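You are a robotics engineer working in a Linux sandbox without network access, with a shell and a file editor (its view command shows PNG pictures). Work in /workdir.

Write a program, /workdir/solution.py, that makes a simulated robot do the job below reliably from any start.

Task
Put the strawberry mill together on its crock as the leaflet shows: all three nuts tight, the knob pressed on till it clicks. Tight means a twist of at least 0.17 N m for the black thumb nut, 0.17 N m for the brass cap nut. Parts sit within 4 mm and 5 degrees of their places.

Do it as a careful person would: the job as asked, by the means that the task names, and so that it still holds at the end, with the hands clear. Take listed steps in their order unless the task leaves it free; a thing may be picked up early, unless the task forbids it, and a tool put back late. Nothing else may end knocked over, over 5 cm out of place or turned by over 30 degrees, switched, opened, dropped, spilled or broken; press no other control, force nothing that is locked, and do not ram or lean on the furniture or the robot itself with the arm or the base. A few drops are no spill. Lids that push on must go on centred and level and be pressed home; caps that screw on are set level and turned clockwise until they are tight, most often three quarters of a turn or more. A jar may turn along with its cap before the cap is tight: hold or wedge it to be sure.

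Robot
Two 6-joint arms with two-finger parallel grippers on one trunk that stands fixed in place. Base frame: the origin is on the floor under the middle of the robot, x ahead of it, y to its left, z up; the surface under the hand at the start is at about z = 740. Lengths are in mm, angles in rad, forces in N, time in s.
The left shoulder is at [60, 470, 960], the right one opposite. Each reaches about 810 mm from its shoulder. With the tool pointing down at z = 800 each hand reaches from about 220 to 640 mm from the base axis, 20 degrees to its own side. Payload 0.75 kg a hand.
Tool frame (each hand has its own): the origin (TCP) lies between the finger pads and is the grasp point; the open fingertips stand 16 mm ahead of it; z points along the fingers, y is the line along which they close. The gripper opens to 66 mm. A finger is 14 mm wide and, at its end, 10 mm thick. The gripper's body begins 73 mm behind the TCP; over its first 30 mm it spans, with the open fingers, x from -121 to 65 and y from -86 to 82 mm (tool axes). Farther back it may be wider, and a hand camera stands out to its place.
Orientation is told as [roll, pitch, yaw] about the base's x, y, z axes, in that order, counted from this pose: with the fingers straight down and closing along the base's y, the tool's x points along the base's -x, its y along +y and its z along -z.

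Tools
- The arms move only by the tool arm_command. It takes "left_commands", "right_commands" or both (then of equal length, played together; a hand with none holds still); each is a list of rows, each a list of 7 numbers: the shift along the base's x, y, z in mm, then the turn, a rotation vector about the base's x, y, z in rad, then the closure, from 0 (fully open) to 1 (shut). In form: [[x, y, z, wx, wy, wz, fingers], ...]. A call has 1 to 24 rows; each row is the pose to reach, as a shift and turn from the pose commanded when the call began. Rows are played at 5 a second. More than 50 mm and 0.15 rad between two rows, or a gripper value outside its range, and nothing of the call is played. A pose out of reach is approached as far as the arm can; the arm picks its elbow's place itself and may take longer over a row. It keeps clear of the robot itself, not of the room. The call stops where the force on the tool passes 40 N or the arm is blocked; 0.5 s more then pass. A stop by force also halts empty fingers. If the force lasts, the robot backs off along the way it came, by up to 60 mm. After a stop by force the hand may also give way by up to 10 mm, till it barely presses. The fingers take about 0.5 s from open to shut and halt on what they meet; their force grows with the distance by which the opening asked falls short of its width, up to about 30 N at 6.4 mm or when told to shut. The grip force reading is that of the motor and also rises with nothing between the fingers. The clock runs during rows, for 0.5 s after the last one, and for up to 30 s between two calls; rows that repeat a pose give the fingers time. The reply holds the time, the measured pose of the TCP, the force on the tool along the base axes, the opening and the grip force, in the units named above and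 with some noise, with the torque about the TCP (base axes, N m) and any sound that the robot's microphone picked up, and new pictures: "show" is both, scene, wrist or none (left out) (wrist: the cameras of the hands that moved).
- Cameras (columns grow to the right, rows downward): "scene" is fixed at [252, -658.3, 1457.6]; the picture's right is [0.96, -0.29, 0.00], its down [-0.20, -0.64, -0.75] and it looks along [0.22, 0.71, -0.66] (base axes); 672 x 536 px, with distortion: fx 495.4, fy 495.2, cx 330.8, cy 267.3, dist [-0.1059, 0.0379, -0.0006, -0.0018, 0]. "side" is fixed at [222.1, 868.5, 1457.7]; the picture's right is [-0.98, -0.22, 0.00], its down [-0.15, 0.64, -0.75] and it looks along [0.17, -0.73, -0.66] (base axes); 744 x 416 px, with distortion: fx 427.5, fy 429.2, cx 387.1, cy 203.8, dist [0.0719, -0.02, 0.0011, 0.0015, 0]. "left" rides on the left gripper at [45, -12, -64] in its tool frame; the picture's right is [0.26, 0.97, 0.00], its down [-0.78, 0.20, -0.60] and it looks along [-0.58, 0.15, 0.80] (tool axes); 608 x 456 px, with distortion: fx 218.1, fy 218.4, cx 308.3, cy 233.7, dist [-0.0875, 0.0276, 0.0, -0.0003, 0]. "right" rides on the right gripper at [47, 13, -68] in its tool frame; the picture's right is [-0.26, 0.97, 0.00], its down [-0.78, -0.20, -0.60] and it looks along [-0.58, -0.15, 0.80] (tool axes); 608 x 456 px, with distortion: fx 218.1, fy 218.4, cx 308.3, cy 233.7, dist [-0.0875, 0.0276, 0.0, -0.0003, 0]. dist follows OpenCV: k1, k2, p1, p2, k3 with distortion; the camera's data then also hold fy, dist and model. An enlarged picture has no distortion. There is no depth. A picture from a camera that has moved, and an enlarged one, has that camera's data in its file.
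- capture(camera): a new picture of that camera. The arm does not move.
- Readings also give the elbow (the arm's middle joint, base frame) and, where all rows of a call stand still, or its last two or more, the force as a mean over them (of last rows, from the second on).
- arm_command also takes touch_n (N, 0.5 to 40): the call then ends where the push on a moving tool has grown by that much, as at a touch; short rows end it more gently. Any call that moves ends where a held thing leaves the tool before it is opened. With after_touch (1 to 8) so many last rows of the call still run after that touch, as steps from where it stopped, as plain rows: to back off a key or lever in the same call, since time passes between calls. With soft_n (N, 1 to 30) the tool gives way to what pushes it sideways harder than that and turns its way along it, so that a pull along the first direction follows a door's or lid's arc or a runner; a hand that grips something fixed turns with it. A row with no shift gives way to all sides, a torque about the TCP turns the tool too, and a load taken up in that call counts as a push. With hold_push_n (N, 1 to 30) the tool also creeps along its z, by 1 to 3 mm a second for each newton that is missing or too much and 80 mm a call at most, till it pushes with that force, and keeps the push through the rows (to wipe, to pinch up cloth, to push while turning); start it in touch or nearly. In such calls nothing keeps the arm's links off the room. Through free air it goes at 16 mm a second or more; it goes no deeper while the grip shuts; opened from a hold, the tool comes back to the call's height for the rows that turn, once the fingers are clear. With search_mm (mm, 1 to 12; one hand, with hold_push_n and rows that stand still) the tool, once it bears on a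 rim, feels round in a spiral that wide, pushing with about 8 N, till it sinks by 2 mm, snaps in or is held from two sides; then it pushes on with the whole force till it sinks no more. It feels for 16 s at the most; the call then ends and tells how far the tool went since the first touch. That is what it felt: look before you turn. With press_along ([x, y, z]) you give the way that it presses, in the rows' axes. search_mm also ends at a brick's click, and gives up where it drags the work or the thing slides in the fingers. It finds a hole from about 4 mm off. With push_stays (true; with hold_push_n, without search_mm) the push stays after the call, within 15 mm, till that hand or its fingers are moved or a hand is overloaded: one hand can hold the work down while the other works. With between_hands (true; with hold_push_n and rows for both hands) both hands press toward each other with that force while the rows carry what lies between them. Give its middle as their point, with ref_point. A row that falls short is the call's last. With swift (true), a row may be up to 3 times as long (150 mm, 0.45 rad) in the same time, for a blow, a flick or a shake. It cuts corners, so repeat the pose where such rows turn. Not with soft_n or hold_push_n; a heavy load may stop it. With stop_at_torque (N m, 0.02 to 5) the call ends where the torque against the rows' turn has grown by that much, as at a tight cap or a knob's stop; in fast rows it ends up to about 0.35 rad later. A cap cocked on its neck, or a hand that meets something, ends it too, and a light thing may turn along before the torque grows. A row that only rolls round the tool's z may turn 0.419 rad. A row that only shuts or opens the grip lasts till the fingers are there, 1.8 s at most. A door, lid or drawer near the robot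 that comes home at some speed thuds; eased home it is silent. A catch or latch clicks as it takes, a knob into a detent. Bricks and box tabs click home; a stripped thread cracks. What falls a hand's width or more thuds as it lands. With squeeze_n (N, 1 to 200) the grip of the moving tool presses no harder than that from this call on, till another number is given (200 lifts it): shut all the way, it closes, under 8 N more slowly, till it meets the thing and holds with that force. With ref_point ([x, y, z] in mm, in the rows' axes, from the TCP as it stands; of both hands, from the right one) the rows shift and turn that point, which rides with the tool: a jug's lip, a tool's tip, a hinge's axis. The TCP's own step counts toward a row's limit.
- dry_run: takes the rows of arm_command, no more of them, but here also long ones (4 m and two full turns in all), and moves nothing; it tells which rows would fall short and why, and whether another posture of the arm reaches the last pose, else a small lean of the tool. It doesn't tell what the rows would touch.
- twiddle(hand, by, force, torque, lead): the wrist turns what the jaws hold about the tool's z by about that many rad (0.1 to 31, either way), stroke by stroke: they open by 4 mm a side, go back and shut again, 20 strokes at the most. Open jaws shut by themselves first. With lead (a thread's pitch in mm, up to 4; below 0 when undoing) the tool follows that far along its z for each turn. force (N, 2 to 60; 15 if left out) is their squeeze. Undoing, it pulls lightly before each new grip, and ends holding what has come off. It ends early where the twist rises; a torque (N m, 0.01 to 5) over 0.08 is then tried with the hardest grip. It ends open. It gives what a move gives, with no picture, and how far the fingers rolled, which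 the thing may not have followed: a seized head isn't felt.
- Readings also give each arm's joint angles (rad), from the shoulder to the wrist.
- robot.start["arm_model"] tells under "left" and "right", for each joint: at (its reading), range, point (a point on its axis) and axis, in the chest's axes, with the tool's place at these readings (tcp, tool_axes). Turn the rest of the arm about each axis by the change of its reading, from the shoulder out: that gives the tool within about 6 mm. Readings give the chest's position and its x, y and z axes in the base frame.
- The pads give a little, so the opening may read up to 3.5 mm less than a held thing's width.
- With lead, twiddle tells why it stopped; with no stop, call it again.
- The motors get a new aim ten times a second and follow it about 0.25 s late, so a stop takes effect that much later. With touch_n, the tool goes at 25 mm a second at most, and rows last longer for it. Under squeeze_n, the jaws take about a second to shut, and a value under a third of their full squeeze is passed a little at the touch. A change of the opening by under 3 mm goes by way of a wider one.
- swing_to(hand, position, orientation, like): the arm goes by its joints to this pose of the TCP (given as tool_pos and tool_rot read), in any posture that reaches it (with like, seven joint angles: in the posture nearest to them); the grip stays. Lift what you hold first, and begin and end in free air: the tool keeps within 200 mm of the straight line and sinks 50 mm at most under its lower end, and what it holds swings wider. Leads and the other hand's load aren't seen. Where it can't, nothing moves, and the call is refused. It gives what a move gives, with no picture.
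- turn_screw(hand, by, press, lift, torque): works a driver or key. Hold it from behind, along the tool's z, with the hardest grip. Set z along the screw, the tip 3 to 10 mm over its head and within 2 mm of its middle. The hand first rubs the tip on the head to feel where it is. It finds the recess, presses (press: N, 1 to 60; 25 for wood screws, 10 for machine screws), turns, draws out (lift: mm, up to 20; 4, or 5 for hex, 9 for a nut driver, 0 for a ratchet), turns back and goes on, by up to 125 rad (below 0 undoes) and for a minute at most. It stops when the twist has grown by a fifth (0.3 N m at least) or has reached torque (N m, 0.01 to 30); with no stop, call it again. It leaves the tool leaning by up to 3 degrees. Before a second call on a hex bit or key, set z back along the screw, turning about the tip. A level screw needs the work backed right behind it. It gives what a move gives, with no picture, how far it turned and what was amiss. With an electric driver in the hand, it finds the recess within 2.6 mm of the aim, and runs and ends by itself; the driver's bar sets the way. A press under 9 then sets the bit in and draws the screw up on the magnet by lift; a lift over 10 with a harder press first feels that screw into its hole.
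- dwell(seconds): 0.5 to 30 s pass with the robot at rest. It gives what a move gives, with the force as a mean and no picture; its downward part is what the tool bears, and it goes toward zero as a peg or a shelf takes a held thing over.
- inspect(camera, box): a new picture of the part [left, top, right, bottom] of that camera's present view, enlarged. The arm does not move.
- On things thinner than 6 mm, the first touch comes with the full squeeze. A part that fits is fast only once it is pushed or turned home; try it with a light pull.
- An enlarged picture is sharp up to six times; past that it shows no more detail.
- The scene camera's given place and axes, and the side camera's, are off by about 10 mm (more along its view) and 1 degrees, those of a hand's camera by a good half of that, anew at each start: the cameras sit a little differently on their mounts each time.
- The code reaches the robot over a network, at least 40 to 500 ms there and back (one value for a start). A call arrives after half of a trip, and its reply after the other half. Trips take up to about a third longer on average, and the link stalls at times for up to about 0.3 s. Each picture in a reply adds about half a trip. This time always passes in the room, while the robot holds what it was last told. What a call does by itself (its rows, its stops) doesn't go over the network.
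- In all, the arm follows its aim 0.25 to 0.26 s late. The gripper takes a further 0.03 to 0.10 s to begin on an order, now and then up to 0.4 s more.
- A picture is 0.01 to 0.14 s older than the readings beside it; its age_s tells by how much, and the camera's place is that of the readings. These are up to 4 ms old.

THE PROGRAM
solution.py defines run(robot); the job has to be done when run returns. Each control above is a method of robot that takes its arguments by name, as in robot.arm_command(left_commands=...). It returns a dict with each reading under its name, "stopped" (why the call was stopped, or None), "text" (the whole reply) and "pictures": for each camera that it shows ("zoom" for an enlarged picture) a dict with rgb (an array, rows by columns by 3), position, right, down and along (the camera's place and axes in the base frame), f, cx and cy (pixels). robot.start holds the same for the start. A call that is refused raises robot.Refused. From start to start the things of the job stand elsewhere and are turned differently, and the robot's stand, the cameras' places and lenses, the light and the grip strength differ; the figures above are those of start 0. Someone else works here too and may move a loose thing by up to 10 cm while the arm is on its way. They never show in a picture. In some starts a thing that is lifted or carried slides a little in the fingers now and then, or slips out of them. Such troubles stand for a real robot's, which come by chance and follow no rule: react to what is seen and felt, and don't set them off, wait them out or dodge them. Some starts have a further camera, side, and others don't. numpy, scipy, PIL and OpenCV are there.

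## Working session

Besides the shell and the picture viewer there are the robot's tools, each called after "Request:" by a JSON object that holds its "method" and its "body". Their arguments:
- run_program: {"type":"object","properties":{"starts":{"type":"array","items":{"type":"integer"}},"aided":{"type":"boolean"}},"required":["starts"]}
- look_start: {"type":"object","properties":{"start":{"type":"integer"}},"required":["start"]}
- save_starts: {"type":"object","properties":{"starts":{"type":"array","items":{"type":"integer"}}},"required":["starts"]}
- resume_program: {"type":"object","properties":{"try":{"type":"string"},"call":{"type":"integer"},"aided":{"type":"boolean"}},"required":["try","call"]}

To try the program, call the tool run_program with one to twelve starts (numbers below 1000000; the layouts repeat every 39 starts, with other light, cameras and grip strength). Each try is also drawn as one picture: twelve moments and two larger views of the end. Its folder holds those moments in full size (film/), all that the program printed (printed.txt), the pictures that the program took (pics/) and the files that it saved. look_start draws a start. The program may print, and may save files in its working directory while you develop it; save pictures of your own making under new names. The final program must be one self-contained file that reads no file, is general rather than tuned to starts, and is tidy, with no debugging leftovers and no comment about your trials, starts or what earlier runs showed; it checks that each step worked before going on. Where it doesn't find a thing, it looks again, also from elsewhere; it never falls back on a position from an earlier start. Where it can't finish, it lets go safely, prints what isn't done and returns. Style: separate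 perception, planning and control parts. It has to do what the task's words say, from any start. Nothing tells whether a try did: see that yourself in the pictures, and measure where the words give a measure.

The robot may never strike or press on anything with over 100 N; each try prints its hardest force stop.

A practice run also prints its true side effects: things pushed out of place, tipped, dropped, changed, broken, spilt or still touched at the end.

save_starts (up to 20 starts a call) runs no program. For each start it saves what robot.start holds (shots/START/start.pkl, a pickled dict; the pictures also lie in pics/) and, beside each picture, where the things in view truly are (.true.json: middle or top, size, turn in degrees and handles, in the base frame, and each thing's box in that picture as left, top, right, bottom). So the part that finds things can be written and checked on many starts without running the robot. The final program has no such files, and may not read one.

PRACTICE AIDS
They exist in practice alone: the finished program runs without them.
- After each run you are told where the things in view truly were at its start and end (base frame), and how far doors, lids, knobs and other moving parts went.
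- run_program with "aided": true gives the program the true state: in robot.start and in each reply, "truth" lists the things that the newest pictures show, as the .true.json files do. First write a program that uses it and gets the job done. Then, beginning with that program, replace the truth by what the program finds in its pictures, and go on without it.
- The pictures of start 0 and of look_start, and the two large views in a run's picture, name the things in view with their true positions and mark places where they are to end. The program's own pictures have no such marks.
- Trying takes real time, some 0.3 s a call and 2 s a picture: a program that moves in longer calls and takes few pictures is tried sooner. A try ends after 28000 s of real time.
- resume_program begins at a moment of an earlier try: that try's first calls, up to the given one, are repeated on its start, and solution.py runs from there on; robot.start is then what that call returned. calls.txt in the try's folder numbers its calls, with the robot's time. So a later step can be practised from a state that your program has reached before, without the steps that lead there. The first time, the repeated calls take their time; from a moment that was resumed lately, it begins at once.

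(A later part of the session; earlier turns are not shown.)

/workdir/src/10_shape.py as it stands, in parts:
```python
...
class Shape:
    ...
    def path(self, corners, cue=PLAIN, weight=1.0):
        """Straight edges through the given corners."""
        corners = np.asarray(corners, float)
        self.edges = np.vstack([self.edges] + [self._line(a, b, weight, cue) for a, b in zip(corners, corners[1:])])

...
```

```bash
cd /workdir; cat dev/harness.py dev/main.py; cat src/15_parts.py | head -120; ls runs | tail -5; ls runs/*037* 
```

```text
import pickle, traceback, os, sys, time
np.set_printoptions(linewidth=200,suppress=True,precision=2)
NAMES={'stoneware crock':'crock','mill hopper':'hopper','sieve disc':'sieve','mill paddle':'paddle','red bridge bar':'bar','mill crank':'crank','black thumb nut':'nut','brass cap nut':'cap','red crank knob':'knob','yellow hopper tray':'left tray','yellow crank tray':'right tray','mill leaflet':'leaflet'}
SIX=np.array([1,1,1,57.3,57.3,57.3])
def true_frame(t):
    F=standing(t['centre'][0],t['centre'][1],t['foot_top_z'][0],t['yaw']*DEG)
    if 'tray' in t['name']: return F@standing(0,0,0,np.pi/2)
    if 'leaflet' in t['name']: return F@standing(0,0,0,np.pi/2)@pose([-96,0,0])
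    return F@pose([-26.7,0,0]) if t['name']=='mill crank' else F
LOG=open('log.txt','w')
def log(*a): print(f'[{REC.count()}]',*[(round(x,2) if isinstance(x,float) else x) for x in a],file=LOG,flush=True)
class Recorder:
    def __init__(s,robot,offset=0):
        s._r=robot; s.start=robot.start; s.Refused=robot.Refused; s.log=[('start',{},s._strip(robot.start))]; s.offset=offset; s.truth=robot.start.get('truth',[])
    def count(s): return s.offset+len(s.log)-1
    def _strip(s,r):
        r=dict(r); r['pictures']={k:{a:b for a,b in p.items() if a!='rgb'} for k,p in r.get('pictures',{}).items()}
        return r
    def __getattr__(s,name):
        def f(**k):
            r=getattr(s._r,name)(**k); s.log.append((name,k,s._strip(r)))
            if r.get('truth'): s.truth=r['truth']
            if r.get('stopped'): log('STOPPED',name,r['stopped'])
            for l in r['text'].split('\n'):
                if 'sound' in l or 'heard' in l or 'click' in l or 'thud' in l: log('SOUND',l)
            return r
        return f
    def save(s): pickle.dump(s.log,open('rec.pkl','wb'))
def overlay(pic,bodies=(),blockers=(),text=''):
    im=(255*(pic.rgb[:,:,::-1]/255.)**0.75).astype(np.uint8)
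    if len(bodies):
        P=visible_edges(pic,bodies,blockers,300)[:,:3]
        for u,v in np.round(pic.project(P)).astype(int): im[min(v,im.shape[0]-1),max(u-1,0):u+1]=(0,255,0)
    cv2.putText(im,text,(3,14),0,.5,(0,0,0),3); cv2.putText(im,text,(3,14),0,.5,(255,255,255),1)
    return im
def shape_name(shape):
    return next((n for n,s in SHAPES.items() if s is shape),None) or ('finger',next(k for k,s in FINGERS.items() if s is shape))
_locate=locate
def locate(picture,bodies,blockers,doubt,**k):
    t=time.process_time(); fit=_locate(picture,bodies,blockers,doubt); names='+'.join(shape_name(b.shape) for b in bodies)
    d=difference(np.eye(4),fit.move,bodies[0].middle)*SIX
    log('locate',names,fit.score,fit.count,d.round(1),time.process_time()-t)
    tag=f'fit{REC.count():04d}_{names}'
    while os.path.exists(tag+'.jpg'): tag+='_'
    cv2.imwrite(tag+'.jpg',overlay(picture,[b.moved(fit.move) for b in bodies],blockers,f'{REC.count()} {names} {fit.score:.2f} {fit.count}'),[1,92])
    pickle.dump(dict(pic={k:v for k,v in vars(picture).items() if k not in('_tones','rgb')},png=cv2.imencode('.png',picture.rgb)[1].tobytes(),bodies=[(shape_name(b.shape),b.frame) for b in bodies],blockers=[(shape_name(b.shape),b.frame) for b in blockers],doubt=vars(doubt),move=fit.move,score=fit.score),open(tag+'.pkl','wb'))
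    return fit
def snapshot(job,tag):
    plain=lambda o,skip:{k:v for k,v in vars(o).items() if k not in skip}
    pickle.dump(dict(call=REC.count(),start=FIRST,readings={k:v for k,v in job.link.readings.items() if k!='pictures'},
        job=plain(job,('link','arms','world','planner','pictures')),
        world=plain(job.world,('things',)),things={n:b.frame for n,b in job.world.things.items()},
        arms=[(plain(a,('link','chain','calibration','lens','friction')),plain(a.calibration,('chain',))) for a in job.arms],friction=[vars(a.friction) for a in job.arms]),open(f'ck_{tag}.pkl','wb'))
    log('checkpoint',tag,'t',job.link.readings.get('time'),'cpu',round(time.process_time()))
def resumed(robot): return len(robot.start.get('pictures',()))<3
def begin(robot,cls,resume=None):
    global REC,FIRST
    if resume is None and resumed(robot):
        import glob
        found=[]
        for f in sorted(glob.glob('/workdir/runs/*/ck_*.pkl'))[::-1]:
            if f.split('/')[3]<'032': break
            r=pickle.load(open(f,'rb'))['readings']
            found.append((round(sum(norm(np.subtract(r[k],robot.start[k])) for k in('left_tool_pos','right_tool_pos','left_finger_gap','right_finger_gap')),0),-os.path.getmtime(f),f))
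        d,_,f=min(found); resume=f.split('/')[3],f.split('ck_')[1][:-4]; print('resumed',resume,d)
    if resume is None:
        REC=Recorder(robot); FIRST={k:v for k,v in robot.start.items() if k!='pictures'}; FIRST['pictures']={k:{**p,'rgb':np.zeros_like(p['rgb'][:,:,:1])} for k,p in robot.start['pictures'].items() if k in('left','right')}
        return cls(REC)
    ck=pickle.load(open(f'/workdir/runs/{resume[0]}/ck_{resume[1]}.pkl','rb')); FIRST=ck['start']
    REC=Recorder(robot,ck['call']); now=robot.start; REC.start=FIRST; job=cls(REC)
    job.link.readings.update(ck['readings']); job.link.readings.update(now)
    vars(job).update(ck['job']); vars(job.world).update(ck['world'])
    for n,F in ck['things'].items(): job.world.put(n,F)
    for a,(d,c) in zip(job.arms,ck['arms']): vars(a).update(d); vars(a.calibration).update(c); a.take_readings()
    for a,f in zip(job.arms,ck.get('friction',())): vars(a.friction).update(f)
    return job
def truths(name=None):
    return [(NAMES[t['name']],t['centre'],t.get('yaw'),t.get('tilt'),t.get('foot_top_z')) for t in REC.truth if t['name'] in NAMES and (name is None or NAMES[t['name']] in name)]
def side_shot(camera='scene',point=None,half=60):
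    """a zoomed picture from a fixed camera, for the developer's eyes"""
    d=json.load(open(f'/workdir/start0/pics/000_{camera}.json')); d['rgb']=np.zeros((9,9,3)); px=Picture(d).project(np.array(point,float))
    r=REC.inspect(camera=camera,box=[int(px[0]-half),int(px[1]-half*.75),int(px[0]+half),int(px[1]+half*.75)])
    cv2.imwrite(f'fit{REC.count():04d}_{camera}.jpg',overlay(Picture(r['pictures']['zoom']),text=str(REC.count())))
def err(A,seat):
    F=A.tool@A.grip; return (difference(seat,F,seat[:3,3])*SIX).round(1)
MOVES=open('moves.txt','w'); _follow=Arm.follow
def follow(self,waypoints,**k):
    q=self.joints; l=self.friction.lead.copy(); r=_follow(self,waypoints,**k); f=lambda v:' '.join(f'{x*1000:6.1f}' for x in v)
    print(REC.count(),self.side[0],'F' if k.get('free',True) else 'c',len(waypoints),'want',f(waypoints[-1]-q),'| miss',f(self.joints-waypoints[-1]),'| lead',f(self.friction.lead),'| band',f(self.friction.band),file=MOVES,flush=True); return r
Arm.follow=follow
import json
def run(robot):
    try: main(robot)
    except Exception: print(REC.count(),traceback.format_exc().strip().split('\n')[-1][:200]); log(traceback.format_exc())
    finally: REC.save()
def main(robot):
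    job=begin(robot,Assembly)
    job.proceed() if resumed(robot) else job.build()
    print('done',job.done,job.link.readings['time'])


def crock_shape():
    s = Shape(1.5, np.pi)
    s.ring(69, 105, COOL, skip=lambda x, y: abs(y) < 22)
    s.ring(62.8, 105, -BRIGHT)
    s.wall(69, 8, 69, 100, weight=0.5)
    s.lathe([(0, 0), (63, 0), (69, 6), (69, 105), (65.9, 106), (62.8, 105), (62.8, 6), (0, 6)])
    ridge = [(14.35, 106), (17.35, 110.6), (21.9, 110.5)]
    for k in (1, -1):
        s.path([(k * 101.9, -k * 19, 102.8), (k * 101.9, k * 19, 102.8)], COOL, 2)
        s.prism(rectangle(k * 64, k * 101.5, -20.6, 20.6), 94, 104.5)
        for j in (1, -1):
            for y, z in ridge:
                s.path([(k * 76.5, j * y, z), (k * 99.5, j * y, z)], weight=2)
            for x in (76, 99.9):
                s.path([(k * x, j * y, z) for y, z in ridge], weight=2)
            s.hull([(k * x, j * y, z) for x in (76, 99.9) for y, z in ridge + [(14.5, 104), (19, 104)]])
    return s


def hopper_shape():
    s = Shape(1.5, np.pi)
    s.ring(68, 49, COOL, skip=lambda x, y: abs(y) < 15)
    s.ring(57.7, 49, -COOL)
    s.ring(46.65, 2.9, COOL)
    s.ring(36.8, 2.9, -COOL)
    s.ring(68, 45.2, weight=0.3, skip=lambda x, y: abs(y) < 15)
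    s.lathe([(36.8, 0), (48.7, 0), (60.5, 45.2), (68, 45.2), (68, 49), (57.7, 49), (46.65, 2.9), (36.8, 2.9)])
    for k in (1, -1):
        s.outline([(k * 66.5, -k * 13.3), (k * 99.8, -k * 13.3), (k * 99.8, k * 13.3), (k * 66.5, k * 13.3)],
                  48.6, COOL, closed=False)
        s.prism(rectangle(k * 63, k * 99.8, -13.3, 13.3), 45.2, 48.6)
        s.pin(3, 48.6, 62.8, 0.9, at=(k * STUD_X, 0))
    return s


def sieve_shape():
    s = Shape(0.8)
    s.ring(44.8, 3, COOL)
    s.ring(44.8, 0, weight=0.3)
    s.rod(44.8, 0, 3)
    s.pin(6, 3, 21, 1.8)
    return s


def paddle_shape():
    s = Shape(0.7, np.pi)
    s.ring(10.3, 24)
    s.wall(10.3, 6, 10.3, 24, weight=0.5)
    s.rod(10.3, 0, 24)
    s.wall(6, 24, 6, 52)
    s.ring(6, 52, weight=0.5)
    s.rod(6, 0, 52)
    corners = hexagon(9.6, -30 * DEG)
    s.outline(corners, 60)
    s.prism(corners, 51, 60)
    for x, y in corners:
        s.path([(x, y, 52), (x, y, 60)])
    s.pin(2.85, 60, 67, 0.8)
    for start in (0, np.pi):
        rim = np.c_[arc(42, start, start + 120.5 * DEG, 13), np.linspace(3, 19, 13)]
        hub = rim * (0.25, 0.25, 1)
        s.path([hub[0], *rim, hub[-1]], DARK)
        for k in range(0, 12, 2):
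            patch = np.vstack([rim[k:k + 3], hub[k:k + 3]])
            s.hull(np.vstack([patch - (0, 0, 0.5), patch - (0, 0, 3)]))
    return s


def bar_shape():
    s = Shape(1.0, np.pi)
    holes = [(0, 0, 6.95), (STUD_X, 0, 3.95), (-STUD_X, 0, 3.95)]
    for z, weight in ((6, 1.0), (0, 0.6)):
        for k in (1, -1):
            s.outline([(-k * 100, -k * 12.9), (k * 100, -k * 12.9)], z, RED, 0.4 * weight, closed=False)
            s.outline([(k * 100, -k * 12.9), (k * 100, k * 12.9)], z, RED, 1.5 * weight, closed=False)
        for x, y, radius in holes:
            s.ring(radius, z, -RED, 1.5, at=(x, y))
    s.prism(rectangle(-100, 100, -13, 13), 0, 6, holes)
    return s


def nut_shape():
    s = Shape(0.5)
    s.ring(12.1, 14, COOL)
    s.ring(3.25, 14, DARK)
    s.wall(12.4, 4.4, 12.4, 13.5, DARK)
    s.ring(12.4, 4.4, DARK, 0.5)
    s.lathe([(0, 0), (8, 0), (8, 4.4), (12.4, 4.4), (12.4, 14), (0, 14)])
    return s


def drum_shape(radius, height, cue):
    """A plain upright cylinder with a chamfered top."""
    s = Shape(0.5)
    s.ring(radius - 1.2, height)
    s.ring(radius, height - 1.2, cue, 0.6)
    s.wall(radius, 0.5, radius, height - 1.2, cue)
    s.ring(radius, 0.5, cue, 0.5)
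    s.lathe([(0, 0), (radius, 0), (radius, height - 1.2), (radius - 1.2, height), (0, height)])
    return s


def crank_shape():
    """The origin lies in the hexagon hole, and x points to the pin."""
    s = Shape(0.6, 2 * np.pi)
    half = arc(8.1, 0, 88.6 * DEG, 5, (58.0, 1.1)) + arc(5.25, 88.6 * DEG, np.pi, 5, (-5.9, 5.6))
    corners = half + [(x, -y) for x, y in half[::-1]]
    s.outline(corners, 8, COOL)
    s.outline(corners, 0, weight=0.3)
    s.outline(hexagon(10.35, 30 * DEG), 8, -COOL)
    s.prism(corners, 0, 8, [(0, 0, 5.4)])
    s.pin(4.0, 8, 26, 1.7, at=(CRANK_ARM, 0))
    return s


def peg_shape(radius, height, chamfer):
    s = Shape(0.25)
    s.pin(radius, 0, height, chamfer)
036_start14
036_start3
037_start0
037_start14
037_start3
runs/037_start0:
calls.txt
ck_bar.pkl
ck_cap.pkl
ck_cra.pkl
ck_hop.pkl
ck_map.pkl
ck_nut.pkl
ck_on_bar.pkl
ck_on_cap.pkl
ck_on_cra.pkl
ck_on_hop.pkl
ck_on_kno.pkl
ck_on_nut.pkl
ck_on_pad.pkl
ck_on_sec.pkl
ck_on_sie.pkl
ck_pad.pkl
ck_sec.pkl
ck_sie.pkl
ck_towed_hop.pkl
film
film.png
fit0027_crock.jpg
fit0027_crock.pkl
fit0029_crock.jpg
fit0029_crock.pkl
fit0031_hopper.jpg
fit0031_hopper.pkl
fit0033_hopper.jpg
fit0033_hopper.pkl
fit0035_hopper.jpg
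fit0035_hopper.pkl
fit0038_hopper.jpg
fit0038_hopper.pkl
fit0041_hopper.jpg
fit0041_hopper.pkl
fit0044_crock.jpg
fit0044_crock.pkl
fit0046_crock.jpg
fit0046_crock.pkl
fit0048_bar.jpg
fit0048_bar.pkl
fit0050_bar.jpg
fit0050_bar.pkl
fit0052_bar.jpg
fit0052_bar.pkl
fit0055_bar.jpg
fit0055_bar.pkl
fit0058_bar.jpg
fit0058_bar.pkl
fit0062_sieve.jpg
fit0062_sieve.pkl
fit0064_paddle.jpg
fit0064_paddle.pkl
fit0067_knob.jpg
fit0067_knob.pkl
fit0069_cap.jpg
fit0069_cap.pkl
fit0071_nut.jpg
fit0071_nut.pkl
fit0073_nut.jpg
fit0073_nut.pkl
fit0075_crank.jpg
fit0075_crank.pkl
fit0079_crock.jpg
fit0079_crock.pkl
fit0082_crock.jpg
fit0082_crock.pkl
fit0102_crock.jpg
fit0102_crock.pkl
fit0105_hopper.jpg
fit0105_hopper.pkl
fit0108_hopper.jpg
fit0108_hopper.pkl
fit0119_hopper.jpg
fit0119_hopper.pkl
fit0122_hopper.jpg
fit0122_hopper.pkl
fit0124_crock.jpg
fit0124_crock.pkl
fit0128_hopper.jpg
fit0128_hopper.pkl
fit0129_crock.jpg
fit0129_crock.pkl
fit0146_crock.jpg
fit0146_crock.pkl
fit0146_hopper.jpg
fit0146_hopper.pkl
fit0149_sieve.jpg
fit0149_sieve.pkl
fit0151_sieve.jpg
fit0151_sieve.pkl
fit0157_sieve.jpg
fit0157_sieve.pkl
fit0161_sieve.jpg
fit0161_sieve.pkl
fit0163_hopper.jpg
fit0163_hopper.pkl
fit0167_sieve.jpg
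fit0167_sieve.pkl
fit0168_hopper.jpg
fit0168_hopper.pkl
fit0180_hopper.jpg
fit0180_hopper.pkl
fit0181_sieve pin.jpg
fit0181_sieve pin.pkl
fit0184_paddle.jpg
fit0184_paddle.pkl
fit0187_paddle.jpg
fit0187_paddle.pkl
fit0191_paddle.jpg
fit0191_paddle.pkl
fit0194_paddle.jpg
fit0194_paddle.pkl
fit0196_hopper.jpg
fit0196_hopper.pkl
fit0199_paddle.jpg
fit0199_paddle.pkl
fit0200_hopper.jpg
fit0200_hopper.pkl
fit0220_hopper.jpg
fit0220_hopper.pkl
fit0220_paddle.jpg
fit0220_paddle.pkl
fit0225_bar.jpg
fit0225_bar.pkl
fit0227_bar.jpg
fit0227_bar.pkl
fit0232_bar.jpg
fit0232_bar.pkl
fit0235_bar.jpg
fit0235_bar.pkl
fit0246_bar.jpg
fit0246_bar.pkl
fit0248_bar.jpg
fit0248_bar.pkl
fit0252_bar.jpg
fit0252_bar.pkl
fit0256_bar.jpg
fit0256_bar.pkl
fit0258_hopper.jpg
fit0258_hopper.pkl
fit0262_bar.jpg
fit0262_bar.pkl
fit0263_hopper.jpg
fit0263_hopper.pkl
fit0283_bar.jpg
fit0283_bar.pkl
fit0283_hopper.jpg
fit0283_hopper.pkl
fit0287_nut.jpg
fit0287_nut.pkl
fit0289_nut.jpg
fit0289_nut.pkl
fit0300_nut.jpg
fit0300_nut.pkl
fit0303_nut.jpg
fit0303_nut.pkl
fit0315_nut.jpg
fit0315_nut.pkl
fit0317_nut.jpg
fit0317_nut.pkl
fit0326_nut.jpg
fit0326_nut.pkl
fit0330_nut.jpg
fit0330_nut.pkl
fit0332_hopper+bar.jpg
fit0332_hopper+bar.pkl
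fit0336_stud.jpg
fit0336_stud.pkl
fit0339_stud.jpg
fit0339_stud.pkl
fit0340_nut.jpg
fit0340_nut.pkl
fit0342_nut.jpg
fit0342_nut.pkl
fit0360_nut.jpg
fit0360_nut.pkl
fit0372_nut.jpg
fit0372_nut.pkl
fit0384_nut.jpg
fit0384_nut.pkl
fit0395_nut.jpg
fit0395_nut.pkl
fit0406_nut.jpg
fit0406_nut.pkl
fit0417_nut.jpg
fit0417_nut.pkl
fit0436_nut.jpg
fit0436_nut.pkl
fit0439_nut.jpg
fit0439_nut.pkl
fit0445_nut.jpg
fit0445_nut.pkl
fit0448_nut.jpg
fit0448_nut.pkl
fit0459_nut.jpg
fit0459_nut.pkl
fit0461_nut.jpg
fit0461_nut.pkl
fit0465_nut.jpg
fit0465_nut.pkl
fit0467_nut.jpg
fit0467_nut.pkl
fit0469_hopper+bar.jpg
fit0469_hopper+bar.pkl
fit0473_stud.jpg
fit0473_stud.pkl
fit0476_stud.jpg
fit0476_stud.pkl
fit0477_nut.jpg
fit0477_nut.pkl
fit0480_nut.jpg
fit0480_nut.pkl
fit0500_nut.jpg
fit0500_nut.pkl
fit0512_nut.jpg
fit0512_nut.pkl
fit0523_nut.jpg
fit0523_nut.pkl
fit0534_nut.jpg
fit0534_nut.pkl
fit0547_nut.jpg
fit0547_nut.pkl
fit0559_nut.jpg
fit0559_nut.pkl
fit0577_crank.jpg
fit0577_crank.pkl
fit0579_crank.jpg
fit0579_crank.pkl
fit0584_crank.jpg
fit0584_crank.pkl
fit0587_crank.jpg
fit0587_crank.pkl
fit0598_crank.jpg
fit0598_crank.pkl
fit0600_crank.jpg
fit0600_crank.pkl
fit0606_crank.jpg
fit0606_crank.pkl
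fit0609_crank.jpg
fit0609_crank.pkl
fit0611_hopper+bar.jpg
fit0611_hopper+bar.pkl
fit0613_paddle.jpg
fit0613_paddle.pkl
fit0618_crank.jpg
fit0618_crank.pkl
fit0619_paddle.jpg
fit0619_paddle.pkl
fit0638_crank.jpg
fit0638_crank.pkl
fit0638_hopper.jpg
fit0638_hopper.pkl
fit0642_cap.jpg
fit0642_cap.pkl
fit0644_cap.jpg
fit0644_cap.pkl
fit0654_cap.jpg
fit0654_cap.pkl
fit0658_cap.jpg
fit0658_cap.pkl
fit0660_hopper+bar.jpg
fit0660_hopper+bar.pkl
fit0663_thread.jpg
fit0663_thread.pkl
fit0666_thread.jpg
fit0666_thread.pkl
fit0667_cap.jpg
fit0667_cap.pkl
fit0669_cap.jpg
fit0669_cap.pkl
fit0688_crank.jpg
fit0688_crank.pkl
fit0690_cap.jpg
fit0690_cap.pkl
fit0702_crank.jpg
fit0702_crank.pkl
fit0704_cap.jpg
fit0704_cap.pkl
fit0716_crank.jpg
fit0716_crank.pkl
fit0718_cap.jpg
fit0718_cap.pkl
fit0729_crank.jpg
fit0729_crank.pkl
fit0731_cap.jpg
fit0731_cap.pkl
fit0743_crank.jpg
fit0743_crank.pkl
fit0745_cap.jpg
fit0745_cap.pkl
fit0757_crank.jpg
fit0757_crank.pkl
fit0759_cap.jpg
fit0759_cap.pkl
fit0770_crank.jpg
fit0770_crank.pkl
fit0772_cap.jpg
fit0772_cap.pkl
fit0783_crank.jpg
fit0783_crank.pkl
fit0785_cap.jpg
fit0785_cap.pkl
fit0794_crank.jpg
fit0794_crank.pkl
fit0800_crank.jpg
fit0800_crank.pkl
fit0802_crank.jpg
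fit0802_crank.pkl
fit0806_cap.jpg
fit0806_cap.pkl
fit0823_crank.jpg
fit0823_crank.pkl
fit0825_cap.jpg
fit0825_cap.pkl
fit0834_crank.jpg
fit0834_crank.pkl
fit0839_knob.jpg
fit0839_knob.pkl
fit0841_knob.jpg
fit0841_knob.pkl
fit0852_knob.jpg
fit0852_knob.pkl
fit0854_knob.jpg
fit0854_knob.pkl
fit0865_knob.jpg
fit0865_knob.pkl
fit0867_knob.jpg
fit0867_knob.pkl
fit0873_knob.jpg
fit0873_knob.pkl
fit0875_knob.jpg
fit0875_knob.pkl
fit0877_hopper+bar.jpg
fit0877_hopper+bar.pkl
fit0881_crank.jpg
fit0881_crank.pkl
fit0884_crank.jpg
fit0884_crank.pkl
fit0885_knob.jpg
fit0885_knob.pkl
fit0888_knob.jpg
fit0888_knob.pkl
log.txt
moves.txt
pics
printed.txt
rec.pkl
solution.py

runs/037_start14:
calls.txt
ck_bar.pkl
ck_cap.pkl
ck_cra.pkl
ck_hop.pkl
ck_map.pkl
ck_nut.pkl
ck_on_bar.pkl
ck_on_cap.pkl
ck_on_cra.pkl
ck_on_hop.pkl
ck_on_kno.pkl
ck_on_nut.pkl
ck_on_pad.pkl
ck_on_sec.pkl
ck_on_sie.pkl
ck_pad.pkl
ck_sec.pkl
ck_sie.pkl
ck_towed_hop.pkl
film
film.png
fit0027_crock.jpg
fit0027_crock.pkl
fit0029_crock.jpg
fit0029_crock.pkl
fit0031_hopper.jpg
fit0031_hopper.pkl
fit0033_hopper.jpg
fit0033_hopper.pkl
fit0035_hopper.jpg
fit0035_hopper.pkl
fit0038_hopper.jpg
fit0038_hopper.pkl
fit0041_hopper.jpg
fit0041_hopper.pkl
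fit0044_crock.jpg
fit0044_crock.pkl
fit0046_crock.jpg
fit0046_crock.pkl
fit0048_bar.jpg
fit0048_bar.pkl
fit0050_bar.jpg
fit0050_bar.pkl
fit0052_bar.jpg
fit0052_bar.pkl
fit0055_bar.jpg
fit0055_bar.pkl
fit0058_bar.jpg
fit0058_bar.pkl
fit0062_sieve.jpg
fit0062_sieve.pkl
fit0064_paddle.jpg
fit0064_paddle.pkl
fit0066_knob.jpg
fit0066_knob.pkl
fit0068_cap.jpg
fit0068_cap.pkl
fit0070_nut.jpg
fit0070_nut.pkl
fit0073_nut.jpg
fit0073_nut.pkl
fit0107_nut.jpg
fit0107_nut.pkl
fit0109_crank.jpg
fit0109_crank.pkl
fit0112_crock.jpg
fit0112_crock.pkl
fit0114_crock.jpg
fit0114_crock.pkl
fit0130_crock.jpg
fit0130_crock.pkl
fit0134_hopper.jpg
fit0134_hopper.pkl
fit0136_hopper.jpg
fit0136_hopper.pkl
fit0146_hopper.jpg
fit0146_hopper.pkl
fit0147_hopper.jpg
fit0147_hopper.pkl
fit0151_hopper.jpg
fit0151_hopper.pkl
fit0152_hopper.jpg
fit0152_hopper.pkl
fit0154_crock.jpg
fit0154_crock.pkl
fit0160_hopper.jpg
fit0160_hopper.pkl
fit0161_hopper.jpg
fit0161_hopper.pkl
fit0162_crock.jpg
fit0162_crock.pkl
fit0177_crock.jpg
fit0177_crock.pkl
fit0177_hopper.jpg
fit0177_hopper.pkl
fit0180_sieve.jpg
fit0180_sieve.pkl
fit0183_sieve.jpg
fit0183_sieve.pkl
fit0189_sieve.jpg
fit0189_sieve.pkl
fit0192_sieve.jpg
fit0192_sieve.pkl
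fit0204_sieve.jpg
fit0204_sieve.pkl
fit0206_sieve.jpg
fit0206_sieve.pkl
fit0211_sieve.jpg
fit0211_sieve.pkl
fit0214_sieve.jpg
fit0214_sieve.pkl
fit0216_hopper.jpg
fit0216_hopper.pkl
fit0219_sieve.jpg
fit0219_sieve.pkl
fit0220_hopper.jpg
fit0220_hopper.pkl
fit0237_hopper.jpg
fit0237_hopper.pkl
fit0238_sieve pin.jpg
fit0238_sieve pin.pkl
fit0241_paddle.jpg
fit0241_paddle.pkl
fit0243_paddle.jpg
fit0243_paddle.pkl
fit0247_paddle.jpg
fit0247_paddle.pkl
fit0251_paddle.jpg
fit0251_paddle.pkl
fit0253_hopper.jpg
fit0253_hopper.pkl
fit0256_paddle.jpg
fit0256_paddle.pkl
fit0257_paddle.jpg
fit0257_paddle.pkl
fit0258_hopper.jpg
fit0258_hopper.pkl
fit0274_hopper.jpg
fit0274_hopper.pkl
fit0274_paddle.jpg
fit0274_paddle.pkl
fit0277_bar.jpg
fit0277_bar.pkl
fit0279_bar.jpg
fit0279_bar.pkl
fit0283_bar.jpg
fit0283_bar.pkl
fit0287_bar.jpg
fit0287_bar.pkl
fit0289_hopper.jpg
fit0289_hopper.pkl
fit0292_bar.jpg
fit0292_bar.pkl
fit0293_hopper.jpg
fit0293_hopper.pkl
fit0315_bar.jpg
fit0315_bar.pkl
fit0315_hopper.jpg
fit0315_hopper.pkl
fit0318_nut.jpg
fit0318_nut.pkl
fit0320_nut.jpg
fit0320_nut.pkl
fit0326_nut.jpg
fit0326_nut.pkl
fit0328_nut.jpg
fit0328_nut.pkl
fit0330_hopper+bar.jpg
fit0330_hopper+bar.pkl
fit0332_stud.jpg
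fit0332_stud.pkl
fit0335_stud.jpg
fit0335_stud.pkl
fit0336_nut.jpg
fit0336_nut.pkl
fit0341_nut.jpg
fit0341_nut.pkl
fit0353_nut.jpg
fit0353_nut.pkl
fit0365_nut.jpg
fit0365_nut.pkl
fit0376_nut.jpg
fit0376_nut.pkl
fit0389_nut.jpg
fit0389_nut.pkl
fit0403_nut.jpg
fit0403_nut.pkl
fit0416_nut.jpg
fit0416_nut.pkl
fit0433_nut.jpg
fit0433_nut.pkl
fit0435_nut.jpg
fit0435_nut.pkl
fit0439_nut.jpg
fit0439_nut.pkl
fit0443_nut.jpg
fit0443_nut.pkl
fit0453_nut.jpg
fit0453_nut.pkl
fit0455_nut.jpg
fit0455_nut.pkl
fit0463_nut.jpg
fit0463_nut.pkl
fit0466_nut.jpg
fit0466_nut.pkl
fit0468_hopper+bar.jpg
fit0468_hopper+bar.pkl
fit0471_stud.jpg
fit0471_stud.pkl
fit0474_stud.jpg
fit0474_stud.pkl
fit0475_nut.jpg
fit0475_nut.pkl
fit0484_nut.jpg
fit0484_nut.pkl
fit0503_nut.jpg
fit0503_nut.pkl
fit0514_nut.jpg
fit0514_nut.pkl
fit0529_nut.jpg
fit0529_nut.pkl
fit0540_nut.jpg
fit0540_nut.pkl
fit0553_nut.jpg
fit0553_nut.pkl
fit0566_nut.jpg
fit0566_nut.pkl
fit0577_nut.jpg
fit0577_nut.pkl
fit0595_crank.jpg
fit0595_crank.pkl
fit0597_crank.jpg
fit0597_crank.pkl
fit0602_crank.jpg
fit0602_crank.pkl
fit0606_crank.jpg
fit0606_crank.pkl
fit0608_hopper+bar.jpg
fit0608_hopper+bar.pkl
fit0611_paddle.jpg
fit0611_paddle.pkl
fit0613_crank.jpg
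fit0613_crank.pkl
fit0614_paddle.jpg
fit0614_paddle.pkl
fit0634_crank.jpg
fit0634_crank.pkl
fit0634_hopper.jpg
fit0634_hopper.pkl
fit0637_cap.jpg
fit0637_cap.pkl
fit0639_cap.jpg
fit0639_cap.pkl
fit0643_cap.jpg
fit0643_cap.pkl
fit0645_cap.jpg
fit0645_cap.pkl
fit0647_hopper+bar.jpg
fit0647_hopper+bar.pkl
fit0649_thread.jpg
fit0649_thread.pkl
fit0652_thread.jpg
fit0652_thread.pkl
fit0653_cap.jpg
fit0653_cap.pkl
fit0655_cap.jpg
fit0655_cap.pkl
fit0673_crank.jpg
fit0673_crank.pkl
fit0675_cap.jpg
fit0675_cap.pkl
fit0687_crank.jpg
fit0687_crank.pkl
fit0689_cap.jpg
fit0689_cap.pkl
fit0701_crank.jpg
fit0701_crank.pkl
fit0703_cap.jpg
fit0703_cap.pkl
fit0714_crank.jpg
fit0714_crank.pkl
fit0716_cap.jpg
fit0716_cap.pkl
fit0728_crank.jpg
fit0728_crank.pkl
fit0730_cap.jpg
fit0730_cap.pkl
fit0741_crank.jpg
fit0741_crank.pkl
fit0743_cap.jpg
fit0743_cap.pkl
fit0755_crank.jpg
fit0755_crank.pkl
fit0757_cap.jpg
fit0757_cap.pkl
fit0769_crank.jpg
fit0769_crank.pkl
fit0771_cap.jpg
fit0771_cap.pkl
fit0780_crank.jpg
fit0780_crank.pkl
fit0787_crank.jpg
fit0787_crank.pkl
fit0789_crank.jpg
fit0789_crank.pkl
fit0793_cap.jpg
fit0793_cap.pkl
fit0812_crank.jpg
fit0812_crank.pkl
fit0814_cap.jpg
fit0814_cap.pkl
fit0826_crank.jpg
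fit0826_crank.pkl
fit0832_knob.jpg
fit0832_knob.pkl
fit0834_knob.jpg
fit0834_knob.pkl
fit0839_knob.jpg
fit0839_knob.pkl
fit0843_knob.jpg
fit0843_knob.pkl
fit0854_knob.jpg
fit0854_knob.pkl
fit0856_knob.jpg
fit0856_knob.pkl
fit0860_knob.jpg
fit0860_knob.pkl
fit0863_knob.jpg
fit0863_knob.pkl
fit0865_hopper+bar.jpg
fit0865_hopper+bar.pkl
fit0867_crank.jpg
fit0867_crank.pkl
fit0870_crank.jpg
fit0870_crank.pkl
fit0871_knob.jpg
fit0871_knob.pkl
fit0880_knob.jpg
fit0880_knob.pkl
log.txt
moves.txt
pics
printed.txt
rec.pkl
solution.py

runs/037_start3:
calls.txt
ck_bar.pkl
ck_cap.pkl
ck_cra.pkl
ck_hop.pkl
ck_map.pkl
ck_nut.pkl
ck_on_bar.pkl
ck_on_cap.pkl
ck_on_cra.pkl
ck_on_hop.pkl
ck_on_kno.pkl
ck_on_nut.pkl
ck_on_pad.pkl
ck_on_sec.pkl
ck_on_sie.pkl
ck_pad.pkl
ck_sec.pkl
ck_sie.pkl
ck_towed_hop.pkl
film
film.png
fit0027_crock.jpg
fit0027_crock.pkl
fit0029_crock.jpg
fit0029_crock.pkl
fit0031_hopper.jpg
fit0031_hopper.pkl
fit0033_hopper.jpg
fit0033_hopper.pkl
fit0035_hopper.jpg
fit0035_hopper.pkl
fit0038_hopper.jpg
fit0038_hopper.pkl
fit0041_hopper.jpg
fit0041_hopper.pkl
fit0044_crock.jpg
fit0044_crock.pkl
fit0046_crock.jpg
fit0046_crock.pkl
fit0048_bar.jpg
fit0048_bar.pkl
fit0050_bar.jpg
fit0050_bar.pkl
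fit0052_bar.jpg
fit0052_bar.pkl
fit0055_bar.jpg
fit0055_bar.pkl
fit0058_bar.jpg
fit0058_bar.pkl
fit0062_sieve.jpg
fit0062_sieve.pkl
fit0064_paddle.jpg
fit0064_paddle.pkl
fit0066_knob.jpg
fit0066_knob.pkl
fit0068_cap.jpg
fit0068_cap.pkl
fit0070_nut.jpg
fit0070_nut.pkl
fit0072_nut.jpg
fit0072_nut.pkl
fit0074_crank.jpg
fit0074_crank.pkl
fit0081_crank.jpg
fit0081_crank.pkl
fit0083_crank.jpg
fit0083_crank.pkl
fit0113_crank.jpg
fit0113_crank.pkl
fit0116_crock.jpg
fit0116_crock.pkl
fit0118_crock.jpg
fit0118_crock.pkl
fit0140_crock.jpg
fit0140_crock.pkl
fit0144_hopper.jpg
fit0144_hopper.pkl
fit0146_hopper.jpg
fit0146_hopper.pkl
fit0150_hopper.jpg
fit0150_hopper.pkl
fit0154_hopper.jpg
fit0154_hopper.pkl
fit0156_crock.jpg
fit0156_crock.pkl
fit0167_hopper.jpg
fit0167_hopper.pkl
fit0168_crock.jpg
fit0168_crock.pkl
fit0187_crock.jpg
fit0187_crock.pkl
fit0187_hopper.jpg
fit0187_hopper.pkl
fit0191_sieve.jpg
fit0191_sieve.pkl
fit0193_sieve.jpg
fit0193_sieve.pkl
fit0197_sieve.jpg
fit0197_sieve.pkl
fit0202_sieve.jpg
fit0202_sieve.pkl
fit0203_sieve.jpg
fit0203_sieve.pkl
fit0205_hopper.jpg
fit0205_hopper.pkl
fit0209_sieve.jpg
fit0209_sieve.pkl
fit0210_sieve.jpg
fit0210_sieve.pkl
fit0211_hopper.jpg
fit0211_hopper.pkl
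fit0228_hopper.jpg
fit0228_hopper.pkl
fit0229_sieve pin.jpg
fit0229_sieve pin.pkl
fit0232_paddle.jpg
fit0232_paddle.pkl
fit0235_paddle.jpg
fit0235_paddle.pkl
fit0241_paddle.jpg
fit0241_paddle.pkl
fit0242_paddle.jpg
fit0242_paddle.pkl
fit0245_paddle.jpg
fit0245_paddle.pkl
fit0246_paddle.jpg
fit0246_paddle.pkl
fit0248_hopper.jpg
fit0248_hopper.pkl
fit0252_paddle.jpg
fit0252_paddle.pkl
fit0253_hopper.jpg
fit0253_hopper.pkl
fit0268_hopper.jpg
fit0268_hopper.pkl
fit0268_paddle.jpg
fit0268_paddle.pkl
fit0272_bar.jpg
fit0272_bar.pkl
fit0274_bar.jpg
fit0274_bar.pkl
fit0285_bar.jpg
fit0285_bar.pkl
fit0289_bar.jpg
fit0289_bar.pkl
fit0291_hopper.jpg
fit0291_hopper.pkl
fit0295_bar.jpg
fit0295_bar.pkl
fit0296_hopper.jpg
fit0296_hopper.pkl
fit0307_bar.jpg
fit0307_bar.pkl
fit0309_hopper.jpg
fit0309_hopper.pkl
fit0313_bar.jpg
fit0313_bar.pkl
fit0314_hopper.jpg
fit0314_hopper.pkl
fit0325_bar.jpg
fit0325_bar.pkl
fit0327_hopper.jpg
fit0327_hopper.pkl
fit0333_bar.jpg
fit0333_bar.pkl
fit0334_hopper.jpg
fit0334_hopper.pkl
fit0345_bar.jpg
fit0345_bar.pkl
fit0347_hopper.jpg
fit0347_hopper.pkl
fit0350_bar.jpg
fit0350_bar.pkl
fit0351_hopper.jpg
fit0351_hopper.pkl
fit0365_bar.jpg
fit0365_bar.pkl
fit0367_hopper.jpg
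fit0367_hopper.pkl
fit0370_bar.jpg
fit0370_bar.pkl
fit0371_hopper.jpg
fit0371_hopper.pkl
fit0393_bar.jpg
fit0393_bar.pkl
fit0393_hopper.jpg
fit0393_hopper.pkl
fit0396_nut.jpg
fit0396_nut.pkl
fit0398_nut.jpg
fit0398_nut.pkl
fit0403_nut.jpg
fit0403_nut.pkl
fit0405_nut.jpg
fit0405_nut.pkl
fit0407_hopper+bar.jpg
fit0407_hopper+bar.pkl
fit0410_stud.jpg
fit0410_stud.pkl
fit0413_stud.jpg
fit0413_stud.pkl
fit0414_nut.jpg
fit0414_nut.pkl
fit0418_nut.jpg
fit0418_nut.pkl
fit0435_nut.jpg
fit0435_nut.pkl
fit0447_nut.jpg
fit0447_nut.pkl
fit0458_nut.jpg
fit0458_nut.pkl
fit0469_nut.jpg
fit0469_nut.pkl
fit0481_nut.jpg
fit0481_nut.pkl
fit0492_nut.jpg
fit0492_nut.pkl
fit0509_nut.jpg
fit0509_nut.pkl
fit0511_nut.jpg
fit0511_nut.pkl
fit0522_nut.jpg
fit0522_nut.pkl
fit0526_nut.jpg
fit0526_nut.pkl
fit0528_hopper+bar.jpg
fit0528_hopper+bar.pkl
fit0531_stud.jpg
fit0531_stud.pkl
fit0534_stud.jpg
fit0534_stud.pkl
fit0535_nut.jpg
fit0535_nut.pkl
fit0540_nut.jpg
fit0540_nut.pkl
fit0559_nut.jpg
fit0559_nut.pkl
fit0572_nut.jpg
fit0572_nut.pkl
fit0584_nut.jpg
fit0584_nut.pkl
fit0595_nut.jpg
fit0595_nut.pkl
fit0607_nut.jpg
fit0607_nut.pkl
fit0618_nut.jpg
fit0618_nut.pkl
fit0637_crank.jpg
fit0637_crank.pkl
fit0639_crank.jpg
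fit0639_crank.pkl
fit0646_crank.jpg
fit0646_crank.pkl
fit0650_crank.jpg
fit0650_crank.pkl
fit0652_hopper+bar.jpg
fit0652_hopper+bar.pkl
fit0654_paddle.jpg
fit0654_paddle.pkl
fit0656_crank.jpg
fit0656_crank.pkl
fit0657_paddle.jpg
fit0657_paddle.pkl
fit0675_crank.jpg
fit0675_crank.pkl
fit0675_hopper.jpg
fit0675_hopper.pkl
fit0678_cap.jpg
fit0678_cap.pkl
fit0680_cap.jpg
fit0680_cap.pkl
fit0684_cap.jpg
fit0684_cap.pkl
fit0688_cap.jpg
fit0688_cap.pkl
fit0698_cap.jpg
fit0698_cap.pkl
fit0700_cap.jpg
fit0700_cap.pkl
fit0707_cap.jpg
fit0707_cap.pkl
fit0709_cap.jpg
fit0709_cap.pkl
fit0711_hopper+bar.jpg
fit0711_hopper+bar.pkl
fit0714_thread.jpg
fit0714_thread.pkl
fit0717_thread.jpg
fit0717_thread.pkl
fit0718_cap.jpg
fit0718_cap.pkl
fit0721_cap.jpg
fit0721_cap.pkl
fit0737_crank.jpg
fit0737_crank.pkl
fit0739_cap.jpg
fit0739_cap.pkl
fit0750_crank.jpg
fit0750_crank.pkl
fit0752_cap.jpg
fit0752_cap.pkl
fit0763_crank.jpg
fit0763_crank.pkl
fit0765_cap.jpg
fit0765_cap.pkl
fit0776_crank.jpg
fit0776_crank.pkl
fit0778_cap.jpg
fit0778_cap.pkl
fit0789_crank.jpg
fit0789_crank.pkl
fit0791_cap.jpg
fit0791_cap.pkl
fit0802_crank.jpg
fit0802_crank.pkl
fit0804_cap.jpg
fit0804_cap.pkl
fit0816_crank.jpg
fit0816_crank.pkl
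fit0818_cap.jpg
fit0818_cap.pkl
fit0830_crank.jpg
fit0830_crank.pkl
fit0832_cap.jpg
fit0832_cap.pkl
fit0843_crank.jpg
fit0843_crank.pkl
fit0845_cap.jpg
fit0845_cap.pkl
fit0854_crank.jpg
fit0854_crank.pkl
fit0856_cap.jpg
fit0856_cap.pkl
fit0865_crank.jpg
fit0865_crank.pkl
fit0872_crank.jpg
fit0872_crank.pkl
fit0874_crank.jpg
fit0874_crank.pkl
fit0878_cap.jpg
fit0878_cap.pkl
fit0913_crank.jpg
fit0913_crank.pkl
fit0915_cap.jpg
fit0915_cap.pkl
fit0927_crank.jpg
fit0927_crank.pkl
fit0929_cap.jpg
fit0929_cap.pkl
fit0940_crank.jpg
fit0940_crank.pkl
fit0942_cap.jpg
fit0942_cap.pkl
fit0951_crank.jpg
fit0951_crank.pkl
fit0956_knob.jpg
fit0956_knob.pkl
fit0959_knob.jpg
fit0959_knob.pkl
fit0970_knob.jpg
fit0970_knob.pkl
fit0972_knob.jpg
fit0972_knob.pkl
fit0974_hopper+bar.jpg
fit0974_hopper+bar.pkl
fit0980_crank.jpg
fit0980_crank.pkl
fit0983_crank.jpg
fit0983_crank.pkl
fit0984_knob.jpg
fit0984_knob.pkl
fit0986_knob.jpg
fit0986_knob.pkl
log.txt
moves.txt
pics
printed.txt
rec.pkl
solution.py
```

```bash
cd /workdir; for s in 0 3; do grep checkpoint runs/037_start$s/log.txt | awk '{printf "%s %s t%s c%s | ", $1,$3,$5,$7}'; echo; done; python - <<'E'
import os,glob
for s in (0,):
    fs=sorted(glob.glob(f'runs/037_start{s}/ck_*.pkl'),key=os.path.getmtime); t0=os.path.getmtime(fs[0])
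    print([(os.path.basename(f)[3:-4],round(os.path.getmtime(f)-t0)) for f in fs])
E
sed -n '/^\[342\]/,/^\[436\]/p' runs/037_start0/log.txt | cut -c1-170 | head -60
```

```text
[75] map t190.8 c32 | [102] towed_hop t234.2 c33 | [146] on_hop t297.1 c36 | [146] hop t297.1 c36 | [181] on_sie t347.7 c39 | [181] sie t347.7 c39 | [220] on_pad t403.0 c43 | [220] pad t403.0 c43 | [283] on_bar t508.7 c47 | [283] bar t508.7 c47 | [354] on_nut t627.8 c51 | [431] nut t831.4 c52 | [494] on_sec t945.9 c56 | [572] sec t1153.4 c58 | [638] on_cra t1257.9 c64 | [638] cra t1257.9 c64 | [682] on_cap t1333.8 c66 | [835] cap t1701.8 c73 | [896] on_kno t1800.9 c77 | 
[113] map t238.5 c40 | [140] towed_hop t272.3 c41 | [187] on_hop t334.2 c44 | [187] hop t334.2 c44 | [229] on_sie t389.9 c48 | [229] sie t389.9 c48 | [268] on_pad t439.1 c55 | [268] pad t439.1 c55 | [393] on_bar t586.2 c62 | [393] bar t586.2 c62 | [429] on_nut t640.5 c64 | [504] nut t831.5 c65 | [553] on_sec t901.9 c68 | [633] sec t1097.9 c69 | [675] on_cra t1151.5 c73 | [675] cra t1151.5 c73 | [731] on_cap t1240.4 c78 | [952] cap t1710.7 c87 | [995] on_kno t1769.2 c89 | 
[('map', 0), ('towed_hop', 31), ('on_hop', 87), ('hop', 87), ('on_sie', 134), ('sie', 134), ('on_pad', 176), ('pad', 176), ('on_bar', 255), ('bar', 255), ('on_nut', 353), ('nut', 568), ('on_sec', 654), ('sec', 918), ('on_cra', 1090), ('cra', 1090), ('on_cap', 1227), ('cap', 2090), ('on_kno', 2276)]
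[342] locate nut 0.64 255 [-0.4  1.3  0.2 -0.1 -0.  -0. ] 0.06
[342] grip 22.3 [-0.39  0.26 21.79] [-0.3  0.1]
[349] hover [ 0.2 -0.  10.1 -0.4 -0.5 -0. ]
[350] down False [-0.4  0.9  6.8  0.  -0.  -0. ] [-8.  4.  2.]
[351] down False [ 0.   0.7  5.1  0.  -0.  -0. ] [ 2. -1.  8.]
[352] down True [ 0.1  0.7  5.1  0.  -0.  -0. ] [ 7. -4. 10.]
[352] lowered nut 5.06
[354] first turn 5.06 4.11 [ 0.2  0.4  4.1 -0.3 -0.1 39.8]
[354] checkpoint on_nut t 627.8 cpu 51
[360] locate nut 0.71 285 [-0.6  1.4  0.4 -0.1 -0.3 -0. ] 0.08
[360] nut at [-1.1  2.1  5.5] [([496.0, 214.0, 867.0], 55.0, 0, [860.0, 874.0])]
[366] stroke True -2.8 -0.03 0.09
[372] locate nut 0.73 280 [-2.3  1.1 -1.2 -0.3 -0.4 -0. ] 0.1
[372] nut at [-3.4  3.2  4.2] [([494.0, 215.0, 866.0], 101.0, 0, [859.0, 873.0])]
[378] stroke True -2.8 0.01 0.12
[384] locate nut 0.72 290 [ 0.6  0.8 -0.3 -0.5 -0.5 -0. ] 0.08
[384] nut at [-2.8  4.   3.9] [([494.0, 216.0, 865.0], 145.0, 0, [858.0, 872.0])]
[389] stroke True -2.8 -0.02 0.1
[395] locate nut 0.73 290 [-0.2  0.4 -1.3 -0.1 -0.4 -0. ] 0.09
[395] nut at [-3.   4.4  2.6] [([494.0, 216.0, 865.0], -171.0, 0, [858.0, 872.0])]
[400] stroke True -2.79 0.02 0.16
[406] locate nut 0.73 290 [-0.   0.5 -1.  -0.3 -0.4 -0. ] 0.08
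[406] nut at [-3.   4.9  1.7] [([494.0, 217.0, 864.0], -125.0, 0, [857.0, 871.0])]
[411] stroke True -2.8 0.02 0.08
[417] locate nut 0.68 281 [-0.2  0.1 -0.6 -0.  -0.4 -0. ] 0.09
[417] nut at [-3.2  5.   1. ] [([494.0, 217.0, 863.0], -80.0, 0, [856.0, 870.0])]
[425] STOPPED arm_command stopped in row 18 (left hand): the torque grew by the amount asked; the commanded pose is now the measured one
[425] stroke False -2.55 -0.03 -0.32
[426] nudge -2.55 0.28 0.34
[427] nudge -2.58 0.37 0.55
[431] checkpoint nut t 831.4 cpu 52
[431] shift second nut right 0.07 [280.  10. 740.]
[436] locate nut 0.78 283 [-0.1 -0.1 -0.5  0.9  0.3 -0. ] 0.18
```

```bash
cd /workdir; sed -n '/^\[885\]/,$p' runs/037_start0/log.txt | cut -c1-200 | head -32; sed -n 345,362p runs/037_start0/calls.txt | cut -c1-150
```

```text
[885] locate knob 0.62 400 [-0.   0.2  0.   0.3  0.1  0. ] 0.07
[885] grip 19.9 [ 0.06  0.01 27.53] [-1.2  1. ]
[887] hover [ 0.2 -0.3 23.  -0.3 -0.5 -0.1]
[888] locate knob 0.63 400 [-0.2  0.6 -0.  -0.1  0.2  0. ] 0.05
[888] grip 19.9 [ 0.11  0.07 27.5 ] [-0.3  0.4]
[888] hover [-0.1  0.4 23.  -0.4 -0.3 -0.1]
[889] down False [ 0.9 -1.  20.  -0.4 -0.4 -0. ] [-3.  4.  1.]
[890] down False [ 0.2  0.7 15.4  0.2  0.   0. ] [-1.  2.  1.]
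[891] down False [ 0.1 -0.2 11.8  0.1 -0.   0.1] [ 2. -0.  3.]
[892] down False [ 0.2 -0.3  7.9 -0.  -0.1 -0. ] [ 0. -2.  3.]
[893] down False [ 0.3 -0.4  4.4 -0.1  0.  -0. ] [-0. -1.  3.]
[894] down False [ 0.5 -0.4  0.4  0.   0.1 -0. ] [ 1. -0.  3.]
[895] SOUND heard: snap
[895] down False [ 0.6 -0.7 -1.  -0.2 -0.2 -0. ] [ 2. -2.  8.]
[896] down True [ 0.5 -0.9 -1.2 -0.3 -0.2 -0. ] [ 1. -4. 10.]
[896] lowered knob -1.22
[896] checkpoint on_kno t 1800.9 cpu 77
[897] push 6 [ 0.5 -0.8 -1.3 -0.3 -0.2 -0. ] [ 2. -4.  9.] [('crank', [382.0, 184.0, 869.0], -164.0, 2, [855.0, 884.0]), ('knob', [355.0, 176.0, 881.0], 138.0, 1, [863.0, 898.0])]
[898] push 10 [ 0.4 -0.8 -1.4 -0.2 -0.2 -0.1] [ 2. -3. 14.] [('crank', [382.0, 184.0, 869.0], -164.0, 2, [855.0, 884.0]), ('knob', [355.0, 176.0, 880.0], 138.0, 1, [863.0, 898.0])]
[899] push 14 [ 0.4 -0.6 -1.5 -0.3 -0.4 -0.1] [ 4. -5. 18.] [('crank', [382.0, 184.0, 869.0], -164.0, 2, [855.0, 884.0]), ('knob', [355.0, 177.0, 880.0], 137.0, 1, [863.0, 898.0])]
[900] push 18 [ 0.5 -0.8 -1.6 -0.2 -0.4 -0.1] [-1. -0. 20.] [('crank', [382.0, 185.0, 869.0], -164.0, 2, [855.0, 884.0]), ('knob', [354.0, 177.0, 880.0], 137.0, 1, [863.0, 898.0])]
[901] push 22 [ 0.4 -0.6 -1.6 -0.2 -0.3 -0.2] [-1. -2. 23.] [('crank', [382.0, 185.0, 869.0], -164.0, 2, [855.0, 884.0]), ('knob', [354.0, 177.0, 880.0], 137.0, 1, [863.0, 898.0])]
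[902] push 26 [ 0.3 -0.4 -1.8 -0.1 -0.3 -0.2] [ 1. -2. 29.] [('crank', [382.0, 185.0, 869.0], -165.0, 2, [855.0, 884.0]), ('knob', [354.0, 177.0, 880.0], 137.0, 1, [863.0, 898.0])]
[903] push 30 [ 0.3 -0.2 -1.9 -0.1 -0.4 -0.1] [ 1. -2. 32.] [('crank', [382.0, 185.0, 869.0], -165.0, 2, [855.0, 884.0]), ('knob', [354.0, 177.0, 880.0], 137.0, 1, [863.0, 898.0])]
[906] SETBACK knob the knob did not click
[906] Traceback (most recent call last):
  File "solution.py", line 2683, in run
    try: main(robot)
         ~~~~^^^^^^^
  File "solution.py", line 2688, in main
    job.proceed() if resumed(robot) else job.build()
                                         ~~~~~~~~~^^
345 608.4 s arm_command
346 609.5 s arm_command
347 610.6 s arm_command
348 611.7 s arm_command
349 612.8 s arm_command
350 614.1 s arm_command
351 615.4 s arm_command
352 616.7 s arm_command
353 622.5 s arm_command
354 627.8 s arm_command
355 629.3 s arm_command
356 630.6 s arm_command
357 631.9 s arm_command
358 637.6 s arm_command
359 642.9 s arm_command
360 643.2 s inspect
361 645.0 s arm_command
362 646.3 s arm_command
```

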